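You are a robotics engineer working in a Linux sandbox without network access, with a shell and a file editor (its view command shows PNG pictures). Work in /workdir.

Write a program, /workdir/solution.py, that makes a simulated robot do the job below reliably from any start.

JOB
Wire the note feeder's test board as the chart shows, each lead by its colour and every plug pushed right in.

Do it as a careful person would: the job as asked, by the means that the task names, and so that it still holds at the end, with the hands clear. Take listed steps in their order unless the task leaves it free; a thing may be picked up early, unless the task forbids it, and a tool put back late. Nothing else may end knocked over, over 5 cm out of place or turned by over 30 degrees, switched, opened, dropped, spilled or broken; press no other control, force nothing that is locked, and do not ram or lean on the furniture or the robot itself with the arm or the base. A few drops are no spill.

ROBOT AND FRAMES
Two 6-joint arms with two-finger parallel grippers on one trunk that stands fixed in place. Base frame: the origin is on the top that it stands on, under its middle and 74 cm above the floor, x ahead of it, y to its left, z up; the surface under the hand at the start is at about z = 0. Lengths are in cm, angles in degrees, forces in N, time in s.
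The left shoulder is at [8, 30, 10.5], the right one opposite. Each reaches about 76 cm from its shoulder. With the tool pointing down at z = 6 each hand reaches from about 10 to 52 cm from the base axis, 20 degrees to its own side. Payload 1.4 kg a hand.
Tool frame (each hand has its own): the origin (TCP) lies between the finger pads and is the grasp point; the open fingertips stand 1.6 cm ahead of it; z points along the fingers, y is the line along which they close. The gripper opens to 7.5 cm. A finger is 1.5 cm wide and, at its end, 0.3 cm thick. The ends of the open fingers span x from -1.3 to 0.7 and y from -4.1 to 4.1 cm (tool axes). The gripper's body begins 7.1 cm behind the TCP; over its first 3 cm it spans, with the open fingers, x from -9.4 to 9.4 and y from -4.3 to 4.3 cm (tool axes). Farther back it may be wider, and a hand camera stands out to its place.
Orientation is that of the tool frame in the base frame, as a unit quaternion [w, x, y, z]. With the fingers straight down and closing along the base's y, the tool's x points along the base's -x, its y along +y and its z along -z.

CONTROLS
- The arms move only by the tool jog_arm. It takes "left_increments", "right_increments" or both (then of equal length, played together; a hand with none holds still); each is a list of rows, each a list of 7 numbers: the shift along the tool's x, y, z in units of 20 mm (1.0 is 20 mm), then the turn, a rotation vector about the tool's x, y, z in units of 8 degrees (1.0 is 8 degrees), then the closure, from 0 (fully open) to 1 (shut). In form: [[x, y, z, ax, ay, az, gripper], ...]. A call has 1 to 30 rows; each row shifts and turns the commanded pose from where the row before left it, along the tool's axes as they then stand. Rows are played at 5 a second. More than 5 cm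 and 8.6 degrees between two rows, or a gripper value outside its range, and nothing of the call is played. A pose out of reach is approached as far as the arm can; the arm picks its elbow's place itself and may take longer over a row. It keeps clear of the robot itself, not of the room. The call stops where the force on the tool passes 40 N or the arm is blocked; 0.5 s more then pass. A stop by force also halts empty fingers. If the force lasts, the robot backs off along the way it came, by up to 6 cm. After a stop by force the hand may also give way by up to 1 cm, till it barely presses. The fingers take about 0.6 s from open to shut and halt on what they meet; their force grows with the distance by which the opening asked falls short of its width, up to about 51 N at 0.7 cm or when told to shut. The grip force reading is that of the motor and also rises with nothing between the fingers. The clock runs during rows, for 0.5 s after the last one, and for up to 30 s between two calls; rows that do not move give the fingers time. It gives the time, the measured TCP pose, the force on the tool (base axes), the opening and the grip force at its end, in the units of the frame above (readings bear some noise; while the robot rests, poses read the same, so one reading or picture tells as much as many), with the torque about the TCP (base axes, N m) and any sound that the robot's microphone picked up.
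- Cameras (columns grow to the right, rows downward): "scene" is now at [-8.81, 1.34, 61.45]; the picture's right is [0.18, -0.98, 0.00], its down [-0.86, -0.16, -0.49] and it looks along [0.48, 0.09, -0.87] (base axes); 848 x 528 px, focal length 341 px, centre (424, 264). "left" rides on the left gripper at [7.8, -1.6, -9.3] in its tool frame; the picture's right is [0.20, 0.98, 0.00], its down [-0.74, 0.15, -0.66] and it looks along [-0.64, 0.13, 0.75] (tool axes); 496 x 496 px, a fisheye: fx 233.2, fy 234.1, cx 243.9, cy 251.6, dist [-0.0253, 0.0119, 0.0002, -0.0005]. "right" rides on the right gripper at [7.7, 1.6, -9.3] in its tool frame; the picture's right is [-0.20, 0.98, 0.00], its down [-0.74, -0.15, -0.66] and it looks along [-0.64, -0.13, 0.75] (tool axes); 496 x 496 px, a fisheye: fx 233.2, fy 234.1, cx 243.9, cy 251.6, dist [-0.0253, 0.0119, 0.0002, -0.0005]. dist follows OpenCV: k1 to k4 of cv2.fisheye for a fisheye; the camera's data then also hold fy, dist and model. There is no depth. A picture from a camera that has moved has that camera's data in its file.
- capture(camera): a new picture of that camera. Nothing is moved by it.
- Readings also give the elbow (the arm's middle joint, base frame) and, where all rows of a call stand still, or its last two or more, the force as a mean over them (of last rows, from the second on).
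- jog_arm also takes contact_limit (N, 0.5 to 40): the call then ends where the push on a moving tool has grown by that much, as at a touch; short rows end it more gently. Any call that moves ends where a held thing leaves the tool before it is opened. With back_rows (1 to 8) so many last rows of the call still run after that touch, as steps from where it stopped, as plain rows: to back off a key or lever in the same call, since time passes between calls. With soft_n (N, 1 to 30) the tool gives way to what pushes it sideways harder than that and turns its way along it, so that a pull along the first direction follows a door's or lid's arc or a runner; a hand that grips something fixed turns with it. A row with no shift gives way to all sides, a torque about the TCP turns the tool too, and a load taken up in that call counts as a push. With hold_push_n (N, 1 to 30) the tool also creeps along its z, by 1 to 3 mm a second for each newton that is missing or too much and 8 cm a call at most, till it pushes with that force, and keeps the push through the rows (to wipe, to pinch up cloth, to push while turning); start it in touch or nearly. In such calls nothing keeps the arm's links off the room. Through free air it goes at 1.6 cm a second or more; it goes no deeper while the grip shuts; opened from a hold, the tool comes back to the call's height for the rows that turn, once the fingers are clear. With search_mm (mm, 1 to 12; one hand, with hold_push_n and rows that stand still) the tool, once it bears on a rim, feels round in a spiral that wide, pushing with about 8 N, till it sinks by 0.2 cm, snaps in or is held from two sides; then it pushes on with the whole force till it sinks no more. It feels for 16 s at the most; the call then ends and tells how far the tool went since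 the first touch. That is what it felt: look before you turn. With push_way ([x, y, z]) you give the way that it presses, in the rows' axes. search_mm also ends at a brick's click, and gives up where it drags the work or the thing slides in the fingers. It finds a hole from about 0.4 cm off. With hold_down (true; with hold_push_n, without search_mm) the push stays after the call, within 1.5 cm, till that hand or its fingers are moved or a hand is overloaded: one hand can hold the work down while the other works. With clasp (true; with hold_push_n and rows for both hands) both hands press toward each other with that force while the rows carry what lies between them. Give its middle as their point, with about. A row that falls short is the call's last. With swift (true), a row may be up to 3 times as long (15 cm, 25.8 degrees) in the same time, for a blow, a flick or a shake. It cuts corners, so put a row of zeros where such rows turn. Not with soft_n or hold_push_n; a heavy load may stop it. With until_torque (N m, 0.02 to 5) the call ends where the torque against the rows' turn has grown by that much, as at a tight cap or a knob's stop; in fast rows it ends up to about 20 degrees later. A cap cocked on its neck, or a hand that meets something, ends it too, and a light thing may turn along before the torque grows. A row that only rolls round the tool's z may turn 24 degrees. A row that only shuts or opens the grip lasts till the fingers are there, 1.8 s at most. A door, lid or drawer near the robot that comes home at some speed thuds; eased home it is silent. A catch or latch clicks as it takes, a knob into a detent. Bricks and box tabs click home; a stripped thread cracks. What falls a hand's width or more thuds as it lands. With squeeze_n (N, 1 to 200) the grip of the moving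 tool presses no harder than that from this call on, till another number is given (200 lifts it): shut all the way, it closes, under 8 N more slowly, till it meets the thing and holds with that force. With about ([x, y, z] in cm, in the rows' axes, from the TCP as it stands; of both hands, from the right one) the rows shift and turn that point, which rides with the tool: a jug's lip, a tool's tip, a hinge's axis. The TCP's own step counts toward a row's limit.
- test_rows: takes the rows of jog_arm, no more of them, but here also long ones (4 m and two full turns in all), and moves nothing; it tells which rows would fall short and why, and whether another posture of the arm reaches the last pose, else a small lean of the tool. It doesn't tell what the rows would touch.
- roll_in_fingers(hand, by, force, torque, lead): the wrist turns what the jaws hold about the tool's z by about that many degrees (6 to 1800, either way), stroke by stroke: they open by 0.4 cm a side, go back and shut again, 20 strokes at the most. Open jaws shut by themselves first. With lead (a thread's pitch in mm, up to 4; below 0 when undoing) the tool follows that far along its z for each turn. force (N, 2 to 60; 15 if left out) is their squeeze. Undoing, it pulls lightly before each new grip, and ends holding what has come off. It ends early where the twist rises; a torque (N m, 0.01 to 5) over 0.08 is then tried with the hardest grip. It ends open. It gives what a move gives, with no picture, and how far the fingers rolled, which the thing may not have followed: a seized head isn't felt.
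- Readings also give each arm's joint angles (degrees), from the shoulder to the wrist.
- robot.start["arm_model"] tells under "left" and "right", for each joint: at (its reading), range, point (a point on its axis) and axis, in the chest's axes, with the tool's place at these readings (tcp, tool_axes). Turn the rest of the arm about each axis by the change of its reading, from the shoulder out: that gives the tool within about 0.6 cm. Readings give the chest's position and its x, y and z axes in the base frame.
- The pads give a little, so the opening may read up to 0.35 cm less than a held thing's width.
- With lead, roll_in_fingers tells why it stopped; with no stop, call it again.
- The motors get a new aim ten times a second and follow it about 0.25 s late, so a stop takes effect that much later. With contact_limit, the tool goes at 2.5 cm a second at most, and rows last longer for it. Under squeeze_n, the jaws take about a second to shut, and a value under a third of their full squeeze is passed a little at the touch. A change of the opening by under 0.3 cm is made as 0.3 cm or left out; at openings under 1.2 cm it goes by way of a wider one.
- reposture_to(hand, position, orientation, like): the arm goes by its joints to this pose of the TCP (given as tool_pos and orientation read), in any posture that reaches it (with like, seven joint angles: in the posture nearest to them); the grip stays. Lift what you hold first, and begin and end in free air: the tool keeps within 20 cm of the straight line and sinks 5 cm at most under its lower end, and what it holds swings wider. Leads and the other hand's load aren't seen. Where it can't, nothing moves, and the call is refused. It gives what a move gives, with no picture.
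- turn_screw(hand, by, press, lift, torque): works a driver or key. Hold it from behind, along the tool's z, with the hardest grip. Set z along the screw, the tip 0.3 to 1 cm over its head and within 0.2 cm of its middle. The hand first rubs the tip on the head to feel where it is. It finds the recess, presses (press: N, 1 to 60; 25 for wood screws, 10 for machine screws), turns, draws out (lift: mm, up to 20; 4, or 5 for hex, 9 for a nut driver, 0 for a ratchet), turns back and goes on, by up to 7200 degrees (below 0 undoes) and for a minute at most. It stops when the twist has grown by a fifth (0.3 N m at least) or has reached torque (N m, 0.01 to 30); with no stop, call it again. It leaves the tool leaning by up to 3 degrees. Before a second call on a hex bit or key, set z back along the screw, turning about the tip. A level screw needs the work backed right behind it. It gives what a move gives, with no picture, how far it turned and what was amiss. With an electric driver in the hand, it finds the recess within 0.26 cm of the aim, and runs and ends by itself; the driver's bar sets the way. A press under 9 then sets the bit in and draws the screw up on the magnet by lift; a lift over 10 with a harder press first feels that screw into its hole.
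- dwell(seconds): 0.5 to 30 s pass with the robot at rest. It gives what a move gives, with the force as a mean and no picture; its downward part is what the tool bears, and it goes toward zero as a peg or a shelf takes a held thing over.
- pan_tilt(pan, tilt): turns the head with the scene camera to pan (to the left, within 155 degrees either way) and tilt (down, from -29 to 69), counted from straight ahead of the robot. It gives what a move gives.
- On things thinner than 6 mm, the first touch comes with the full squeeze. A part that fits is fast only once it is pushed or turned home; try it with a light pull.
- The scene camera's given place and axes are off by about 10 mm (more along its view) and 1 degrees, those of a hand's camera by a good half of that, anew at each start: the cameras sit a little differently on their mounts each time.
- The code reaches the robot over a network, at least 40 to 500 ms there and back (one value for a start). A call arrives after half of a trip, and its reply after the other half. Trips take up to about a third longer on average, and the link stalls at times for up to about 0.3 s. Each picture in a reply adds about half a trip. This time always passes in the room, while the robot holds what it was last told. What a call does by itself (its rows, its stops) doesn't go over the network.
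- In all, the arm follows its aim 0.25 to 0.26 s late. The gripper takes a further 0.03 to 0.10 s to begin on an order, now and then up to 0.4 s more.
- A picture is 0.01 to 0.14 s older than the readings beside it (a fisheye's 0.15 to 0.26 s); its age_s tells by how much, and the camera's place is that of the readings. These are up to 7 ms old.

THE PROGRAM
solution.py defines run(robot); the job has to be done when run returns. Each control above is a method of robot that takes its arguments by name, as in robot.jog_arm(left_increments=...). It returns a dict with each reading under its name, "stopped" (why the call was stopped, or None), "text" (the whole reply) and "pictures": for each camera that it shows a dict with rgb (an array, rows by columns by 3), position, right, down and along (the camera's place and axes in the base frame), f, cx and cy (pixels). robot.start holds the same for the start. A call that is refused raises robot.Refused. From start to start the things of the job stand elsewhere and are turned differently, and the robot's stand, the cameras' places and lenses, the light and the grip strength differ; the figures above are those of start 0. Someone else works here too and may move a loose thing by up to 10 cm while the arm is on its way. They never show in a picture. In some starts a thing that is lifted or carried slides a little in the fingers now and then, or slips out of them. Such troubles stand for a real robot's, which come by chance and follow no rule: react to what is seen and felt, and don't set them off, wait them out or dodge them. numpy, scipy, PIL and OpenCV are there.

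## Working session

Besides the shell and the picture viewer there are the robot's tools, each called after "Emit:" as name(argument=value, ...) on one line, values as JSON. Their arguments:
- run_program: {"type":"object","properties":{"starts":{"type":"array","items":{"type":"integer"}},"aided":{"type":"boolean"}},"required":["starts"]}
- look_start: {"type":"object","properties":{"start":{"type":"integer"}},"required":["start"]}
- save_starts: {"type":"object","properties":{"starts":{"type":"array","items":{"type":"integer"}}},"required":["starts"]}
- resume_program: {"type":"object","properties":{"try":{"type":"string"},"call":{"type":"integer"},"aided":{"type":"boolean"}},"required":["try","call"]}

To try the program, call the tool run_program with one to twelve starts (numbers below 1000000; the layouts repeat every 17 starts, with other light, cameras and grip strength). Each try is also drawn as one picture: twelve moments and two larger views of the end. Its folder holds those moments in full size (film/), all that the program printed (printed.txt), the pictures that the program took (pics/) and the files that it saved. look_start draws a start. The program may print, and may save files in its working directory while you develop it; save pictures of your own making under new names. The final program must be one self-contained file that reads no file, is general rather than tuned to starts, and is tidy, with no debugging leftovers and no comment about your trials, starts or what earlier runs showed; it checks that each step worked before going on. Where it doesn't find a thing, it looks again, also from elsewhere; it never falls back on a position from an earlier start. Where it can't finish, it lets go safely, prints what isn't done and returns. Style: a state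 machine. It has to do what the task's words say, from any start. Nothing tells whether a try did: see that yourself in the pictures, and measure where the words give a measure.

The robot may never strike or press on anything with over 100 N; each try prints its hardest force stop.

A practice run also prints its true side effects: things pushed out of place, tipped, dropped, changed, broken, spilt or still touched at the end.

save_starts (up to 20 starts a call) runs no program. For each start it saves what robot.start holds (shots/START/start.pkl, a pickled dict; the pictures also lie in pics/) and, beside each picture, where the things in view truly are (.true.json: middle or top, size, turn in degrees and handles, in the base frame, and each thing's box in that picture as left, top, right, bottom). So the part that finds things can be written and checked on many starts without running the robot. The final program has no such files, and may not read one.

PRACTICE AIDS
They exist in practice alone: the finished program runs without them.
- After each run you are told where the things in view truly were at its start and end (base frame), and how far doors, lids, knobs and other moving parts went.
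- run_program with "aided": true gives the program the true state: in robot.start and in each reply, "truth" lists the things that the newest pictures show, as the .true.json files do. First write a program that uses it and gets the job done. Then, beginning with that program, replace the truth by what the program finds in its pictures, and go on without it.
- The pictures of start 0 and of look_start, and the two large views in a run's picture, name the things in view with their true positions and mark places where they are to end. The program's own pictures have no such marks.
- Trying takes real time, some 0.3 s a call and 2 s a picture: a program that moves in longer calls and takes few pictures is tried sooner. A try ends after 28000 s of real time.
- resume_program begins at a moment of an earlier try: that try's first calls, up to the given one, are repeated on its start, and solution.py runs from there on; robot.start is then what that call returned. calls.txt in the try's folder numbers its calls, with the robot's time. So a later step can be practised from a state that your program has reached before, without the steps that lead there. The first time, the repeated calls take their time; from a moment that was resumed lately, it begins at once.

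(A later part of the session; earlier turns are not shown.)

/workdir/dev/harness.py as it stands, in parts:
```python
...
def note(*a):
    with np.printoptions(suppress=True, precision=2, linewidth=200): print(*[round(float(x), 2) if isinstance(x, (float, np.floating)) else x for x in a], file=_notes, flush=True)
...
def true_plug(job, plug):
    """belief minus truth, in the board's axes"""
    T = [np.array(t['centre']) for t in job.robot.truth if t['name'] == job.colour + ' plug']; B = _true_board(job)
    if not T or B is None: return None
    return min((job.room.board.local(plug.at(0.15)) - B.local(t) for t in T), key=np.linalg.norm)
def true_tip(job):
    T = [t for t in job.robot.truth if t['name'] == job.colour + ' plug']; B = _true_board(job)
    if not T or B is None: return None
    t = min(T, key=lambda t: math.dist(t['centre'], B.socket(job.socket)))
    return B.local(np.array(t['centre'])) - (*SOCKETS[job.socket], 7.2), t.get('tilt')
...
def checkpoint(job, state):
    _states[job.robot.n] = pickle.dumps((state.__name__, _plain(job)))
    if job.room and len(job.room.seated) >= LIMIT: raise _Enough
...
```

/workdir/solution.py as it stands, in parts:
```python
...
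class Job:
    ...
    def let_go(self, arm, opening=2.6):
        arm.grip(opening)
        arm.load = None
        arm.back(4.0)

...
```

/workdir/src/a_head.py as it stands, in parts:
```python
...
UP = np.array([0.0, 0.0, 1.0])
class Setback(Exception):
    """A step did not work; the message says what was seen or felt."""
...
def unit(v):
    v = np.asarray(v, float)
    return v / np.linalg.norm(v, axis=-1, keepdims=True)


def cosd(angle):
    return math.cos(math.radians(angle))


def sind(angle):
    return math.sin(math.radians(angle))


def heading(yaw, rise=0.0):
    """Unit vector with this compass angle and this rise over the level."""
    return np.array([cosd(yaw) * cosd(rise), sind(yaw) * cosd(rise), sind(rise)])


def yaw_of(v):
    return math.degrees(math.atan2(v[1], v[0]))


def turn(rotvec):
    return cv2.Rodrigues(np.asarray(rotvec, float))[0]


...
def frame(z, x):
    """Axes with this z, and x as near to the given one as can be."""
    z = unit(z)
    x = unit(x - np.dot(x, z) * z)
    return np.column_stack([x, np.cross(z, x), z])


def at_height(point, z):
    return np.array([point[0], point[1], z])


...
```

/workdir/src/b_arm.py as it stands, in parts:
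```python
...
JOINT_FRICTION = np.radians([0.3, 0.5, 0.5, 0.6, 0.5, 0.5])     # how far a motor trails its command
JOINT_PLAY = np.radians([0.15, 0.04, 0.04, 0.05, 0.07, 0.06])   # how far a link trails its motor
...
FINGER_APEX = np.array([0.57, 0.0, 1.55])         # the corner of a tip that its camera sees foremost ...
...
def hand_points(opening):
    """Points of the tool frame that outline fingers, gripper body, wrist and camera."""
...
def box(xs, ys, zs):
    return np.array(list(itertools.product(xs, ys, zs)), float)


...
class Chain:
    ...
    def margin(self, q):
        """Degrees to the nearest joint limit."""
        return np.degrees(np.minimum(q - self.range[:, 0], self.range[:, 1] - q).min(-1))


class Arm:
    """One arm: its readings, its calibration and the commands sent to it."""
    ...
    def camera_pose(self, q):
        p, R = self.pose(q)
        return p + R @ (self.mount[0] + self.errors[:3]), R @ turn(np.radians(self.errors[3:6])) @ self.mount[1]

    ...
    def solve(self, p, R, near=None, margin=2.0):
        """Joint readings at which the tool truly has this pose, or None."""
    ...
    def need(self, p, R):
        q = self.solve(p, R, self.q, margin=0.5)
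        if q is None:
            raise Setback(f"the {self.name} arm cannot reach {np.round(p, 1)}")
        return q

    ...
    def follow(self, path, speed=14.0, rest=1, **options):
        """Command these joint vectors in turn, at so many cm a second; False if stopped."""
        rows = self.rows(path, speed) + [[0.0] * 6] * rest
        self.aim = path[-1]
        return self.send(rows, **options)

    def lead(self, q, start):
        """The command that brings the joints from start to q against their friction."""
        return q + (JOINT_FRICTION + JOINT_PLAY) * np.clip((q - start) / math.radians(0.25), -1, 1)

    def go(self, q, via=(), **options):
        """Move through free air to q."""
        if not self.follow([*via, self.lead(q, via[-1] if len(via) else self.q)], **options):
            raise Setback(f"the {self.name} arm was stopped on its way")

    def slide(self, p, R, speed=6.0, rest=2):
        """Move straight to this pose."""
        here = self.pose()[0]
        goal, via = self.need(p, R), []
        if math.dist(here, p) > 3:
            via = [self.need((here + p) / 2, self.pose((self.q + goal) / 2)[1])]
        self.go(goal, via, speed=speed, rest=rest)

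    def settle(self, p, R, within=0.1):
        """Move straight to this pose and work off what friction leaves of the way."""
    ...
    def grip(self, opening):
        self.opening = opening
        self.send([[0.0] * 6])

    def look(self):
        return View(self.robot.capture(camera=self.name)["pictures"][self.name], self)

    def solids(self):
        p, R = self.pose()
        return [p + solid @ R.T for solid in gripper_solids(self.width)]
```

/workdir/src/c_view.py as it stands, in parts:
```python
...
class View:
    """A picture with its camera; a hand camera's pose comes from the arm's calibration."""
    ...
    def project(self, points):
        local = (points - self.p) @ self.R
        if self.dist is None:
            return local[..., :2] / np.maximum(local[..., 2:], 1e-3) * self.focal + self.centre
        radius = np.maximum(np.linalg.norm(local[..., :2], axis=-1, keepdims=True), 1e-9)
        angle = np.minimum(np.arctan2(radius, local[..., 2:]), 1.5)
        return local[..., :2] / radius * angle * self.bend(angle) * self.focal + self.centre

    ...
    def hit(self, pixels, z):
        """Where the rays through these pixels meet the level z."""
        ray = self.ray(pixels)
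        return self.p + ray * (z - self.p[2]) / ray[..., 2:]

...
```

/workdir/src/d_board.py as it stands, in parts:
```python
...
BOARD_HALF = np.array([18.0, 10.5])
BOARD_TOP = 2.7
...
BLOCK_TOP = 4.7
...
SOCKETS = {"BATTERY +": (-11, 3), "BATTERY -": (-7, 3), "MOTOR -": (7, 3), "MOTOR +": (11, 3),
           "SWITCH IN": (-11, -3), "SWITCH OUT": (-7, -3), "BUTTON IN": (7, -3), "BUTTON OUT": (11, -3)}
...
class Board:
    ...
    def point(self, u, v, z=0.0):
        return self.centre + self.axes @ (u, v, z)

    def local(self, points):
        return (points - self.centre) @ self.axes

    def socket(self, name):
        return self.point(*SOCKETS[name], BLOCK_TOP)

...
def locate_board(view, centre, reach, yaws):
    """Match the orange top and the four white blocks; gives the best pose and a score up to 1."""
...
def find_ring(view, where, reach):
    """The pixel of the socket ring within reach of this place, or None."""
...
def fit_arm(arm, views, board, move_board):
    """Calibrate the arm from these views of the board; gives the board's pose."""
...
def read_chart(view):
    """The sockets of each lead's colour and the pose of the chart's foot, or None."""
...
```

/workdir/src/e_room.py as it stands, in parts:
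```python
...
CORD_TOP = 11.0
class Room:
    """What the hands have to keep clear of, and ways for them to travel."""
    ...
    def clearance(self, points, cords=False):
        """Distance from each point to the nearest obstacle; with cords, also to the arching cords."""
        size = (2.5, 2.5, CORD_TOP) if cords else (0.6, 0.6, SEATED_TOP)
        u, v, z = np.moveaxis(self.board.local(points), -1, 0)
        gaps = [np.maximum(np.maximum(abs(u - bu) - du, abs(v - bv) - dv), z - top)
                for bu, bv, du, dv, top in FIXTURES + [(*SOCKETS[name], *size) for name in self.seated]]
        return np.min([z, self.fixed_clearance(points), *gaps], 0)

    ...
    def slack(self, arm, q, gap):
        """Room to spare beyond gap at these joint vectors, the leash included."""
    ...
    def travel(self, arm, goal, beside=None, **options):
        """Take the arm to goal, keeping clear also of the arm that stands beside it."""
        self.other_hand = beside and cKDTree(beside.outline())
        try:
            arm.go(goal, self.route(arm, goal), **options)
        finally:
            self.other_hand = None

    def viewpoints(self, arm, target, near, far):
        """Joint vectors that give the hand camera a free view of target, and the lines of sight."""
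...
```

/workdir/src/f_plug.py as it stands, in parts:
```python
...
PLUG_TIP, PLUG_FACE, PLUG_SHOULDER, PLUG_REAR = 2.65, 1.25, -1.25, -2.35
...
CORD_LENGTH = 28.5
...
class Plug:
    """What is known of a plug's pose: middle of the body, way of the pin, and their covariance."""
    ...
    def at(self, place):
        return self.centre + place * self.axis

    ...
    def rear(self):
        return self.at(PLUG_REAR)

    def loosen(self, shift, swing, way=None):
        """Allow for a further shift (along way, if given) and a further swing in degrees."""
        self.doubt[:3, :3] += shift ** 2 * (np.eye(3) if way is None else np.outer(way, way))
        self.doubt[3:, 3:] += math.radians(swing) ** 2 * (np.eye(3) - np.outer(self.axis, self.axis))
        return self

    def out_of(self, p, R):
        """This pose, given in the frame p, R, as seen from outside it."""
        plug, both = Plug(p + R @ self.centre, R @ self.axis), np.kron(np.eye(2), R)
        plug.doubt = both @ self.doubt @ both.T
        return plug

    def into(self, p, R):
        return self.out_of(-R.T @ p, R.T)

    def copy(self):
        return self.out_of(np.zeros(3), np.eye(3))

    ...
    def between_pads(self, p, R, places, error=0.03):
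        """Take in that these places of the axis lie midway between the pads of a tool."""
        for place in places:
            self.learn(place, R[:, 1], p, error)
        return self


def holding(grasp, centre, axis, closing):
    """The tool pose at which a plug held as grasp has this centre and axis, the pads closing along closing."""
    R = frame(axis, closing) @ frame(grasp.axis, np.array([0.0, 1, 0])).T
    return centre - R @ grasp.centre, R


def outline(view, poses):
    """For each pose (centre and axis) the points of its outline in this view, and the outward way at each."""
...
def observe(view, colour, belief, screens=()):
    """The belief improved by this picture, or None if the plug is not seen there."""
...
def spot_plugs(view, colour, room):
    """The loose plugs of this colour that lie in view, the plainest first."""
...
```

```bash
cd /workdir && cp src/g_job.py dev/g_job_old.txt && cat > src/g_job.py <<'E'
# ----------------------------------------------------------------------------------- the job

def top_grasp(way, lean, pitch=0.0):
    """A plug with this pitch across the tips of a leaning hand, its pin toward the camera (way 1) or not (way -1)."""
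    axis = np.array([way * cosd(lean - pitch), 0, sind(lean - pitch)])
    return Plug(np.array([-0.1, 0, 0.95 + 0.5 * abs(sind(lean))]) + 0.8 * axis, axis)


def pin_is_free(grasp):
    """Whether a hand that holds a plug like this leaves the other hand room to take the pin."""
    return grasp.axis[2] > sind(-5 if grasp.axis[0] < 0 else -17)


REAR_GRASP = Plug((0.19, 0, 1.2), (cosd(62), 0, sind(62)))
PIN_GRASP = Plug((0.42, 0, 3.28), (-sind(10), 0, -cosd(10)))
BODY_WIDTHS = (0.85, 1.3)                         # readings of a hand that has shut on a plug's body ...
PIN_WIDTHS = (0.1, 0.6)                           # ... and on its pin
PIN_LENGTH = PLUG_TIP - PLUG_FACE
HOME_GAP = 0.3                                    # a plug that is seen higher over its block is not home
PUSHES = (25, 30, 33)                             # N, for the first and the further tries at one socket
MOST_SETBACKS, MOST_STEPS = 30, 400

# Places to search for plugs, in the board's frame.
SEARCH_PLACES = [(30, 3), (-30, 8), (42, 8), (0, 0), (28, -10), (-26, -6), (13, 0), (-13, 0), (28, 17),
                 (-40, 14), (46, -6), (0, 14), (0, -14), (-42, -2), (-26, 20), (56, 6), (42, 22)]

# Where to aim the pin in turn, from the hole's middle: away from the camera, and sideways.
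PECKS = [(0, 0), (0, 0), (-0.1, 0), (0.1, 0), (-0.2, 0), (0, 0.1), (0, -0.1), (0.2, 0)]


class Job:
    """The state machine: each state is a method that returns the next one.

    survey, calibrate and plan come once.  Each plug then goes through find, pick, present, clamp,
    regrasp, approach, insert, seat and check; inspect ends the job.  A setback leads to recover.
    """

    def __init__(self, robot):
        self.robot = robot
        self.left, self.right = Arm(robot, "left"), Arm(robot, "right")
        self.room = None
        self.wiring = {}                          # colour: its two sockets
        self.lying = {}                           # colour: its loose plugs as last seen
        self.todo = None                          # colours, one entry for each plug still to go in
        self.pushes = dict.fromkeys(SOCKETS, 0)   # how often a plug has been pushed into each socket
        self.home = set()                         # sockets whose plugs have been seen right in
        self.unchecked = []                       # sockets that have yet to be looked at once more
        self.failures = 0                         # setbacks with the plug in work
        self.again = None                         # the state to try again with the plug still in the hand
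        self.colour = self.socket = None          # the plug in work and where it is to go
        self.plug = None                          # its pose in the world while it is clamped or stands
        self.trailing = None                      # where the lead's other plug lies, if that is loose too
        self.station = None                       # centre, axis and upward side of the plug at the handover
        self.closing = None                       # the line along which the left hand closes at the socket
        self.hole = None                          # the socket's middle as the left camera sees it

    def run(self):
        state, setbacks = self.survey, 0
        for _ in range(MOST_STEPS):
            note("STATE", state.__name__, self.colour, self.socket, "call", self.robot.n, "t", self.robot.clock)  #D
            checkpoint(self, state)  #D
            try:
                state = state()
            except (Setback, self.robot.Refused) as trouble:
                print(f"{state.__name__}: {trouble}")
                note("SETBACK", state.__name__, trouble)  #D
                state, setbacks, self.failures = self.recover, setbacks + 1, self.failures + 1
            if state is None or setbacks > MOST_SETBACKS:
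                break
        self.finish()

    # ---- things that many states do

    def other(self, arm):
        return self.right if arm is self.left else self.left

    def park(self, arm, beside=None):
        q = arm.chain.home + (0, -0.3, 0.15, 0, 0, 0)
        q[0] = math.radians(55 if arm is self.left else -10) * arm.chain.axes[0, 2]
        if self.room is None:
            arm.go(q)
        elif np.abs(arm.q - q).max() > 0.1:
            self.room.travel(arm, q, beside, speed=20.0, rest=0)

    def chance(self):
        """A random cost that grows with the setbacks, so that a step is not tried the same way for ever."""
        return self.room.random.uniform(0, self.failures)

    def sight(self, arm, plug, screens=()):
        """What is known of the plug after another look with this hand's camera."""
        seen = observe(arm.look(), self.colour, plug, screens)
        if seen is None:
            raise Setback(f"the {arm.name} camera does not show the {self.colour} plug where it was")
        note("    belief", arm.name, seen.centre, seen.axis, "truth", true_plug(self, seen))  #D
        return seen

    def take_body(self, arm, plug):
        """Shut the hand on the body of this plug."""
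        opening = arm.opening
        arm.grip(0.0)
        width = arm.width
        if not BODY_WIDTHS[0] < width < BODY_WIDTHS[1]:
            arm.grip(opening)
            raise Setback(f"the {arm.name} hand shut to {width:.1f} cm, not on a plug's body")
        arm.load = plug.into(*arm.pose()).loosen(0.12, 4).loosen(0.5, 10, np.array([0.0, 1, 0]))
        arm.load.between_pads()

    def check_load(self, arm):
        """See that the plug is still in the fingers, and how it sits; gives the picture."""
        arm.wait()
        if not BODY_WIDTHS[0] < arm.width < BODY_WIDTHS[1]:
            raise Setback(f"the {self.colour} plug is no longer in the {arm.name} hand")
        view = arm.look()
        beliefs = [arm.load.copy().loosen(shift, swing).between_pads() for shift, swing in ((0.1, 3), (0.5, 20))]
        near, wide = (observe(view, self.colour, belief.out_of(*arm.pose())) for belief in beliefs)
        seen = wide if near is None or wide and wide.quality > 1.3 * near.quality else near
        if seen is None:
            raise Setback(f"the {self.colour} plug is not seen in the {arm.name} hand")
        arm.load = seen.into(*arm.pose())
        note("    load", arm.load.centre, yaw_of(arm.load.axis[[0, 2]]), arm.load.axis[1], "width", arm.width, "quality", near and near.quality, wide and wide.quality)  #D
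        return view

    def crowding(self, place, reach):
        """How far the other loose leads come within reach of this place."""
        points = [plug.at(along) for colour in set(self.todo) - {self.colour}
                  for plug in self.lying.get(colour, []) for along in (1.5, 0, -1.5, -5, -9)]
        return max([0.0] + [reach - math.dist(place, point) for point in points])

    # ---- getting to know the place

    def survey(self):
        """Read the chart and find the board with the head's camera."""
        for arm in (self.left, self.right):
            arm.opening = 4.0
            self.park(arm)
        for pan, tilt in ((25, 50), (15, 55), (35, 45), (0, 50), (25, 62), (-25, 50)):
            self.robot.pan_tilt(pan=pan, tilt=tilt)
            view = View(self.robot.capture(camera="scene")["pictures"]["scene"])
            chart = read_chart(view)
            board, score = locate_board(view, np.array([32.0, 15, 0]), 45, range(-180, 0, 3))
            if chart and score > 0.45:
                self.wiring, foot = chart
                self.room = Room(board, foot, (self.left, self.right))
                return self.calibrate
        raise Setback("the chart and the board are not both in view")

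    def calibrate(self):
        """Look at the sockets from many postures with each hand, and fit the arms' errors to them."""
        room = self.room
        for arm, u, count in ((self.left, 0, 14), (self.right, 6, 12)):
            self.park(self.other(arm))
            arm.errors = np.zeros_like(arm.errors)
            postures, _ = room.viewpoints(arm, room.board.point(u, 0, BLOCK_TOP), 17, 33)
            if len(postures) < count:
                raise Setback(f"the {arm.name} hand has no view of the board")
            chosen = [postures[0]]
            while len(chosen) < count:
                apart = np.linalg.norm((postures[:, None] - chosen) * (2, 1, 1, 1, 1.5, 0.7), axis=2).min(1)
                chosen.append(postures[apart.argmax()])
            views = []
            while chosen:
                room.travel(arm, chosen.pop(np.abs(chosen - arm.q).max(1).argmin()), rest=3)
                views.append(arm.look())
            seen_before = room.board.centre
            room.board = fit_arm(arm, views, room.board, arm is self.left)
            room.chart.centre += room.board.centre - seen_before
        return self.plan

    def look_over(self, place):
        """Look down on this place with a hand that can; notes the loose plugs and gives their colours."""
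        for steepness, arm in itertools.product((0.9, 0.7), (self.left, self.right)):
            postures, sights = self.room.viewpoints(arm, place, 19, 29)
            if len(postures) and sights[:, 2].min() < -steepness:
                break
        else:
            return []
        self.park(self.other(arm))
        self.room.travel(arm, postures[(np.abs(postures - arm.q).max(1) / 15 + sights[:, 2]).argmin()], rest=3)
        view, colours = arm.look(), []
        for colour in set(self.todo or self.wiring):
            plugs = [plug.loosen(1.0, 0, unit(plug.centre - view.p)) for plug in spot_plugs(view, colour, self.room)]
            if plugs:
                self.lying[colour] = plugs[:1 if self.room.anchor(colour) is not None else 2]
                colours.append(colour)
        note("  look_over", arm.name, place, view.tag, {c: [(p.centre.round(1).tolist(), round(float(p.quality), 2)) for p in self.lying[c]] for c in colours})  #D
        return colours

    def plan(self):
        """Order the work: leads on the right first, from the board outward; tight loops are closed last."""
        board = self.room.board
        for u, v in SEARCH_PLACES:
            if len(self.lying) < len(self.wiring):
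                self.look_over(board.point(u, v))
        place = {colour: board.local(self.lying[colour][0].centre)[0] if colour in self.lying else -math.inf
                 for colour in self.wiring}
        order = sorted(place, key=lambda colour: (place[colour] < 0, abs(place[colour])))
        looped = [colour for colour in order if math.dist(*(SOCKETS[name] for name in self.wiring[colour])) < 10]
        self.todo = [colour for colour in order for _ in range(1 if colour in looped else 2)] + looped
        note("  plan", self.todo)  #D
        return self.find

    # ---- picking a plug up

    def find(self):
        """Look for the next plug, first where it was last; one that keeps failing is left till later."""
        if not self.todo:
            return self.inspect
        if self.failures > 5:
            self.todo, self.failures = sorted(self.todo, key=self.todo[0].__eq__), 0
        self.colour = self.todo[0]
        anchor = self.room.leash = self.room.anchor(self.colour)
        places = [self.room.board.point(u, v) for u, v in SEARCH_PLACES]
        if self.colour in self.lying:
            last = at_height(np.mean([plug.centre for plug in self.lying[self.colour]], 0), 0)
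            places = [last] + sorted(places, key=lambda place: math.dist(place, last))
        for place in places:
            if (anchor is None or math.dist(place, anchor) < CORD_LENGTH + 8) and self.colour in self.look_over(place):
                return self.pick
        raise Setback(f"no loose {self.colour} plug is to be seen")

    def grasps(self, arm, plug, ways=(1, -1)):
        """The ways in which this hand can take the plug from above, as (cost, way, grasp)."""
        side, pitch = unit(np.cross(UP, plug.axis)), math.degrees(math.asin(plug.axis[2]))
        for way, lean in itertools.product(ways, (-30, -22, -12, 0, 8, 16, 24, 31)):
            grasp = top_grasp(way, lean, pitch)
            p, R = holding(grasp, plug.centre, plug.axis, -way * side)
            postures = [arm.solve(p - back * R[:, 2], R, margin=2) for back in (-0.4, 4.5)]
            if all(q is not None for q in postures):
                points = arm.outline(postures[0], 2.2)
                room = self.room.clearance(points[points[:, 2] > plug.at(-0.8)[2] + 0.3]).min()
                if room > 0.1:
                    detour = arm is self.right or not pin_is_free(grasp)
                    yield abs(lean - 6 - pitch / 4) / 12 + 0.4 * way + 3 * max(0.0, 0.8 - room) + 10 * detour, way, grasp

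    def pick(self):
        """Take the plug across its body; the right hand only fetches what the left cannot reach."""
        plugs = self.lying[self.colour]
        options = [(cost + self.crowding(plug.at(-0.8), 2.5) + self.chance(), arm, plug, way, grasp)
                   for arm in (self.left, self.right) for plug in plugs for cost, way, grasp in self.grasps(arm, plug)]
        if not options:
            raise Setback(f"neither hand can get at the {self.colour} plug")
        _, arm, plug, way, grasp = min(options, key=lambda option: option[0])
        note("  pick", arm.name, plug.centre, plug.axis, way, yaw_of(grasp.axis[[0, 2]]), "cost", _)  #D
        rest = [other.centre for other in plugs if other is not plug] + [plug.at(-8)]
        self.trailing = rest[0] if self.room.leash is None else None

        def pose(back):
            p, R = holding(grasp, plug.centre, plug.axis, -way * unit(np.cross(UP, plug.axis)))
            return p - back * R[:, 2], R

        self.park(self.other(arm))
        arm.opening = 2.2
        self.room.travel(arm, arm.posture(*pose(4.5)), rest=3)
        for back in (1.8, 0.9):
            plug = self.room.rest_on_ground(self.sight(arm, plug.loosen(0.25, 4)))
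            _, _, grasp = min(self.grasps(arm, plug, [way]), key=lambda option: option[0], default=(0, way, grasp))
            arm.settle(*pose(back), within=0.2)
        arm.slide(*pose(-0.3))
        note("    down", arm.pose()[0] - pose(0)[0], arm.force)  #D
        self.take_body(arm, plug)
        self.again = self.present if arm is self.left else self.fetch
        arm.withdraw(4.0)
        self.check_load(arm)
        return self.again

    def fetch(self):
        """Lay the held plug on a free spot of the table, where the left hand can take it well."""
        arm, room = self.left if self.left.holds else self.right, self.room
        load = arm.load or top_grasp(-1, 0)
        height = max(FINGER_APEX[2], load.tip[2], load.rear[2]) + 0.7
        spots = [room.board.point(u, v) for u in (-32, -26, 26, 32) for v in range(-10, 15, 4)]
        for spot in sorted(spots, key=lambda spot: self.crowding(spot, 8) + abs(math.dist(spot, self.left.base) - 36) / 3
                           + math.dist(spot, arm.pose()[0]) / 10 + self.chance()):
            turns = [frame(-UP, heading(yaw)) for yaw in range(0, 360, 30)]
            for R in sorted(turns, key=lambda R: (self.left.base - spot) @ R @ load.axis):
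                low, high = (arm.solve(at_height(spot, z), R, margin=5) for z in (height, height + 7))
                if low is not None and high is not None and room.slack(arm, high, 2.5) > -1:
                    room.travel(arm, high, self.other(arm), speed=10.0)
                    arm.go(low, speed=6.0)
                    self.lying[self.colour] = [load.out_of(*arm.pose())]
                    arm.let_go()
                    return self.find
        raise Setback("there is no free spot to lay the plug down")

    # ---- carrying

    def aloft(self, place):
        """A posture with the left hand at this place, as near to upright as it can be there."""
        arm = self.left
        outward = unit(at_height(place, 0) - arm.base)
        for lean in range(0, 120, 10):
            R = frame(sind(lean) * outward - cosd(lean) * UP, -cosd(lean) * outward - sind(lean) * UP)
            q = arm.solve(place, R, margin=5)
            if q is not None:
                return q
        raise Setback("the left arm cannot lift the lead")

    def bring_trailing_end(self, side):
        """Lift the whole lead and lay its loose end down on this side of the board, unless it lies there."""
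        board, arm = self.room.board, self.left
        if self.trailing is None or side * board.local(self.trailing)[0] > BOARD_HALF[0]:
            return
        spot = min((board.point(side * 28, v) for v in range(-8, 9, 2)),
                   key=lambda spot: self.crowding(spot, 10) + 0.3 * abs(math.dist(spot, arm.base) - 35))
        note("  swing", self.trailing, spot)  #D
        inward = -side * board.axes[:, 0]
        self.room.travel(arm, self.aloft(at_height(self.trailing, 25)))
        arm.go(self.aloft(at_height(spot, 47)), [self.aloft(at_height(self.trailing, 47))], rest=8)
        arm.go(self.aloft(at_height(spot + 9 * inward, 21)), [self.aloft(at_height(spot + inward, 33))], speed=8.0)
        self.trailing = spot

    # ---- taking the plug again from behind

    def handover_poses(self, centre, axis, up):
        """Tool poses at the handover: left showing the pin, left from behind, right on the pin."""
        side = np.cross(up, axis)
        return (holding(self.left.load, centre, axis, -np.sign(self.left.load.axis[0]) * side),
                holding(REAR_GRASP, centre, axis, -side), holding(PIN_GRASP, centre, axis, up))

    def handover_fits(self, *station):
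        arms, backs, spares = (self.left, self.left, self.right), (5, 5, 8), (4, 10, 10)
        for arm, (p, R), back, spare in zip(arms, self.handover_poses(*station), backs, spares):
            near, far = arm.solve(p, R, margin=spare), arm.solve(p - back * R[:, 2], R, margin=3)
            if near is None or far is None or self.room.slack(arm, near, 2.0) < 0:
                return False
        return True

    def present(self):
        """Hold the pin out to the right hand."""
        room, left = self.room, self.left
        if not pin_is_free(left.load):
            return self.fetch
        self.bring_trailing_end(1)
        wish = room.board.point(26, 3, 20)
        if room.leash is not None:
            wish = at_height(room.leash + 14 * unit(wish - room.leash), 19)
        for offset in sorted(room.random.normal(0, 1.3, (1200, 5)), key=np.linalg.norm):
            centre = wish + offset[:3] * (5, 5, 2)
            axis = heading(yaw_of(centre - left.base) - 57 + 10 * offset[3])
            up = turn(axis * math.radians(45 + 8 * offset[4])) @ UP
            if self.handover_fits(centre, axis, up):
                self.station = centre, axis, up
                note("  station", centre, yaw_of(axis), up, offset)  #D
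                room.travel(left, left.posture(*self.handover_poses(*self.station)[0]), speed=10.0, rest=3)
                return self.clamp
        return self.fetch

    def clamp(self):
        """Take the pin with the right hand."""
        left, right = self.left, self.right
        self.check_load(left)
        if not pin_is_free(left.load):
            return self.fetch
        held = left.load.out_of(*left.pose())
        closing = np.cross(left.pose()[1][:, 1], held.axis)
        closing *= np.sign(closing @ self.station[2])
        plug = held.copy().loosen(0.3, 2)
        note("    left belief", plug.centre, plug.axis, "truth", true_plug(self, plug))  #D

        def pose(back):
            p, R = holding(PIN_GRASP, plug.centre, plug.axis, closing)
            return p - back * R[:, 2], R

        right.opening = 2.2
        self.room.travel(right, right.posture(*pose(8)), left, speed=18.0, rest=0)
        for back in (4.0, 1.8):
            right.settle(*pose(back), within=0.3)
            plug = observe(right.look(), self.colour, plug.loosen(0.08, 1), left.solids()) or plug
            note("    right belief", plug.centre, plug.axis)  #D
        back = 0.0
        for _ in range(3):
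            right.grip(1.6)
            right.settle(*pose(back))
            right.look()  #D
            right.grip(0.0)
            note("    clamped", right.width, right.force, left.force)  #D
            if PIN_WIDTHS[0] < right.width < PIN_WIDTHS[1]:
                right.load = PIN_GRASP.copy()
                self.plug = held.loosen(0.2, 4).square_to(right.pose()[1][:, 1])
                return self.regrasp
            back += 0.5 if right.width > PIN_WIDTHS[1] else -0.35
        right.grip(2.2)
        raise Setback("the right hand does not get hold of the pin")

    def regrasp(self):
        """Let go with the left hand and take the body again from behind."""
        left, right, plug = self.left, self.right, self.plug.copy()
        up = right.pose()[1][:, 1]
        left.let_go(2.8, 5.0)
        self.again = self.regrasp

        def pose(grasp, back):
            p, R = holding(grasp, plug.centre, plug.axis, -np.cross(up, plug.axis))
            return p - back * R[:, 2], R

        for grasp, back in ((top_grasp(1, 20), 4.5), (REAR_GRASP, 4.0), (REAR_GRASP, 1.5)):
            if back > 3:
                self.room.travel(left, left.posture(*pose(grasp, back)), right, rest=3)
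            else:
                left.settle(*pose(grasp, back), within=0.2)
            plug = self.sight(left, plug.loosen(0.1, 2).square_to(up), right.solids())
        left.settle(*pose(REAR_GRASP, 0))
        self.take_body(left, plug)
        self.again = self.approach
        right.let_go()
        self.park(right, left)
        self.check_load(left)
        return self.approach

    # ---- plugging in

    def upright(self, tip, grasp=None):
        """The left hand's pose with the held pin pointing down at this point."""
        return holding(grasp or self.left.load, tip + PLUG_TIP * UP, -UP, self.closing)

    def choose_side(self, hole, grasp):
        """Choose from which side the left hand works at this socket: with room for it, and a view of the hole."""
        room, left, options = self.room, self.left, []
        far_end = next((point for point in (room.leash, self.trailing) if point is not None), hole)
        cord = at_height(far_end - hole, 0) / max(1.0, math.dist(far_end, hole))
        for yaw in range(0, 360, 10):
            self.closing = np.cross(heading(yaw), UP)
            deep = left.solve(*self.upright(hole - PIN_LENGTH * UP, grasp), margin=12)
            if deep is not None and left.solve(*self.upright(hole + 4 * UP, grasp), margin=3) is not None:
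                p, R = left.pose(deep)
                gap = room.clearance(p + hand_points(2.4) @ R.T, but=self.socket).min()
                sight = np.linspace(hole, left.camera_pose(deep)[0] + PIN_LENGTH * UP, 20)[3:]
                score = (min(gap, 1.0) + 3 * min(room.clearance(sight, but=self.socket).min(), 1.0) - 0.5 * heading(yaw) @ cord
                         + min(left.chain.margin(deep), 30) / 40 + 0.6 * self.chance())
                if gap > 0.4:
                    options.append((score, self.closing))
        if not options:
            raise Setback(f"the left hand cannot get at socket {self.socket}")
        self.closing = max(options, key=lambda option: option[0])[1]

    def approach(self):
        """Bring the pin over its socket."""
        room, left = self.room, self.left
        free = [name for name in self.wiring[self.colour] if name not in room.seated]
        self.socket = max(free, key=lambda name: (SOCKETS[name][0], -SOCKETS[name][1]))
        hole = room.board.socket(self.socket)
        self.bring_trailing_end(np.sign(SOCKETS[self.socket][0]))
        self.choose_side(hole, left.load)
        note("  approach", yaw_of(np.cross(UP, self.closing)) - room.board.yaw, np.degrees(left.posture(*self.upright(hole + 4 * UP))))  #D
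        room.travel(left, left.posture(*self.upright(hole + 4 * UP)), speed=10.0, rest=3)
        return self.insert

    def insert(self):
        """Touch the block beside the socket, see from there where the hole is, and set the pin into it."""
        left, board = self.left, self.room.board
        view = self.check_load(left)
        if self.room.follow_board(view):
            raise Setback("the board has been moved")
        ring = find_ring(view, board.socket(self.socket), 1.2)
        if ring is None:
            raise Setback(f"socket {self.socket} is not seen where it was")
        hole = self.hole = view.hit(ring, BLOCK_TOP)
        note("    hole", hole - board.socket(self.socket))  #D
        away = unit(at_height(hole - view.p, 0))
        aim = hole + board.axes @ (math.copysign(0.8, away @ board.axes[:, 0]), 0.4 * away @ board.axes[:, 1], 0)
        if self.peck(aim) > 0.4:
            raise Setback(f"the pin met nothing beside socket {self.socket}")
        drift = self.see_miss(level=True) - (aim - hole)
        for along, across in PECKS:
            aim = hole + along * away + across * np.cross(UP, away) - drift
            if self.peck(aim) > 0.25:
                return self.seat
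            drift += 0.55 * (self.see_miss() - (aim - hole) - drift)
        raise Setback(f"the pin does not enter socket {self.socket}")

    def peck(self, aim):
        """Lower the pin lightly on this point, each joint coming the same way each time; gives how deep it got."""
        left = self.left
        high, low, deep = (left.need(*self.upright(aim + z * UP)) for z in (1.6, 0.6, -0.4))
        way = np.where(deep - high > math.radians(-0.2), 1, -1)
        lag = way * (JOINT_FRICTION + JOINT_PLAY)
        start = low - way * np.maximum(abs(low - high), math.radians(1.3))
        path = [high - lag, start - lag, start - lag, low + lag, deep + lag, deep + lag + left.give(deep, -2.5 * UP)]
        if not left.follow(path, speed=3.0, rest=2):
            raise Setback(f"the left arm was stopped over socket {self.socket}")
        note("    peck", aim - self.hole, "depth", BLOCK_TOP - left.place(left.load.tip)[2], left.force, "truth", true_tip(self))  #D
        return BLOCK_TOP - left.place(left.load.tip)[2]

    def see_miss(self, level=False):
        """By how much the pin, standing on the block, is seen to miss the hole; level takes its length from that."""
        left = self.left
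        view = left.look()
        seen = observe(view, self.colour, left.load.copy().loosen(0.1, 3).out_of(*left.pose()))
        if seen is None or seen.axis[2] > -cosd(9):
            raise Setback("the plug is not seen upright over its socket")
        tip, ring = view.hit(view.project(seen.tip), BLOCK_TOP), find_ring(view, self.hole, 0.4)
        if level:
            seen.centre += tip - seen.tip
            left.load = seen.into(*left.pose())
        note("    miss", tip - (self.hole if ring is None else view.hit(ring, BLOCK_TOP)), ring is not None, "tilt", np.degrees(seen.axis[:2]), "truth", true_tip(self))  #D
        return tip - (self.hole if ring is None else view.hit(ring, BLOCK_TOP))

    def seat(self):
        """Push the plug home, a little harder row by row, and let go of it."""
        left, room = self.left, self.room
        hole = at_height(left.place(left.load.tip), BLOCK_TOP)
        mouth, goal = left.need(*self.upright(hole)), PUSHES[self.pushes[self.socket]]
        self.pushes[self.socket] += 1
        for force in range(6, 42, 3):
            depth = min(BLOCK_TOP - left.place(left.load.tip)[2] + 0.3, PIN_LENGTH + 0.1)
            q = left.need(*self.upright(hole - depth * UP))
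            moved = left.follow([left.lead(q, mouth) + left.give(q, -force * UP)], speed=3.0)
            note("    push", force, moved, left.place(left.load.tip) - hole, left.force)  #D
            if not moved or left.force[2] > goal:
                break
        left.follow([left.reading], speed=3.0, rest=2)
        note("    eased", left.place(left.load.tip) - hole, left.force)  #D
        if self.socket not in room.seated:
            room.seated[self.socket] = self.colour
            self.todo.remove(self.colour)
            self.unchecked = [name for name in room.seated if name != self.socket]
        if self.trailing is not None:
            self.lying[self.colour] = [Plug(hole + min(21, math.dist(hole, self.trailing)) * unit(self.trailing - hole), UP)]
        left.let_go()
        return self.check

    def standing(self, view):
        """The plug that this view shows standing in the socket in work, or None."""
        block = self.room.board.centre + box(*((c - 1.3, c + 1.3) for c in SOCKETS[self.socket]), (BOARD_TOP, BLOCK_TOP - 0.15)) @ self.room.board.axes.T
        belief = Plug(self.hole + (PLUG_FACE + 0.3) * UP, -UP, 0.06, 1).loosen(0.4, 0, UP)
        plug = observe(view, self.colour, belief, [block])
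        return plug if plug and plug.quality > 0.08 else None

    def views_of_socket(self):
        """Slanting pictures of the socket in work: from where the left hand is, then from other sides."""
        left = self.left
        sight = self.hole - left.camera_pose(left.q)[0]
        if np.linalg.norm(sight) < 24 and -0.85 < unit(sight)[2] < -0.4:
            left.wait()
            yield left.look()
        postures, sights = self.room.viewpoints(left, self.hole, 17, 24)
        for q in postures[sights[:, 2] > -0.8][:4]:
            self.room.travel(left, q, rest=3)
            yield left.look()

    def check(self):
        """See whether the plug is right in; one that stands proud is pushed again, one that is gone is sought."""
        self.home.discard(self.socket)
        empty = 0
        for view in self.views_of_socket():
            self.plug = self.standing(view)
            note("    check", view.tag, self.socket, self.plug and (self.plug.at(PLUG_FACE) - self.hole, self.plug.quality), "truth", true_tip(self))  #D
            if self.plug and self.plug.at(PLUG_FACE)[2] < BLOCK_TOP + HOME_GAP:
                self.home.add(self.socket)
                self.failures = 0
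                return self.find
            if self.plug:
                return self.retake if self.pushes[self.socket] < len(PUSHES) else self.find
            empty += find_ring(view, self.hole, 0.5) is not None
        if empty:
            self.todo.insert(0, self.room.seated.pop(self.socket))
            self.lying[self.colour], self.pushes[self.socket] = [Plug(self.hole, UP)], 0
        raise Setback(f"no {self.colour} plug is seen in socket {self.socket}")

    def retake(self):
        """Take hold again of a plug that stands part way in."""
        left, plug = self.left, self.plug
        self.choose_side(self.hole, REAR_GRASP)

        def pose(back):
            p, R = self.upright(plug.tip, REAR_GRASP)
            return p - back * R[:, 2], R

        left.opening = 2.4
        self.room.travel(left, left.posture(*pose(4.0)), rest=3)
        for back in (1.5, 0.0):
            plug = self.sight(left, plug.loosen(0.08, 1))
            left.settle(*pose(back), within=0.12)
        self.take_body(left, plug)
        return self.seat

    def inspect(self):
        """When all is in, look once more at each of the earlier plugs."""
        if not self.unchecked:
            return None
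        self.socket = self.unchecked.pop()
        self.colour, self.hole = self.room.seated[self.socket], self.room.board.socket(self.socket)
        self.room.leash = self.trailing = None
        return self.check

    # ---- when a step has failed, and at the end

    def recover(self):
        """Part the hands; try the step again with the plug in hand, or lay it down and begin anew."""
        for arm in (self.left, self.right):
            arm.wait()
        keeper = next((arm for arm in (self.left, self.right) if arm.holds and arm.load), None)
        if keeper and self.socket in self.room.seated and self.room.beyond_socket(keeper, self.socket):
            keeper = None
        for arm in (self.right, self.left):
            if arm is not keeper:
                arm.let_go()
                self.park(arm, self.other(arm))
        if keeper is None:
            return self.survey if self.todo is None else self.find
        if keeper.pose()[0][2] < CORD_TOP:
            keeper.withdraw(4.0, UP)
        return self.again if self.failures % 2 else self.fetch

    def finish(self):
        """Leave the hands empty and clear, and tell what is not done."""
        steps = [self.fetch] if self.left.holds or self.right.holds else []
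        for step in steps + [self.recover]:
            try:
                step()
            except (Setback, self.robot.Refused) as trouble:
                print(f"finish: {trouble}")
        missing = [name for name in SOCKETS if name not in self.home]
        print(f"Not done: no plug was seen right in at {', '.join(missing)}." if missing else "All eight plugs are in.")


def run(robot):
    Job(robot).run()
E
```

```text
(no output)
```

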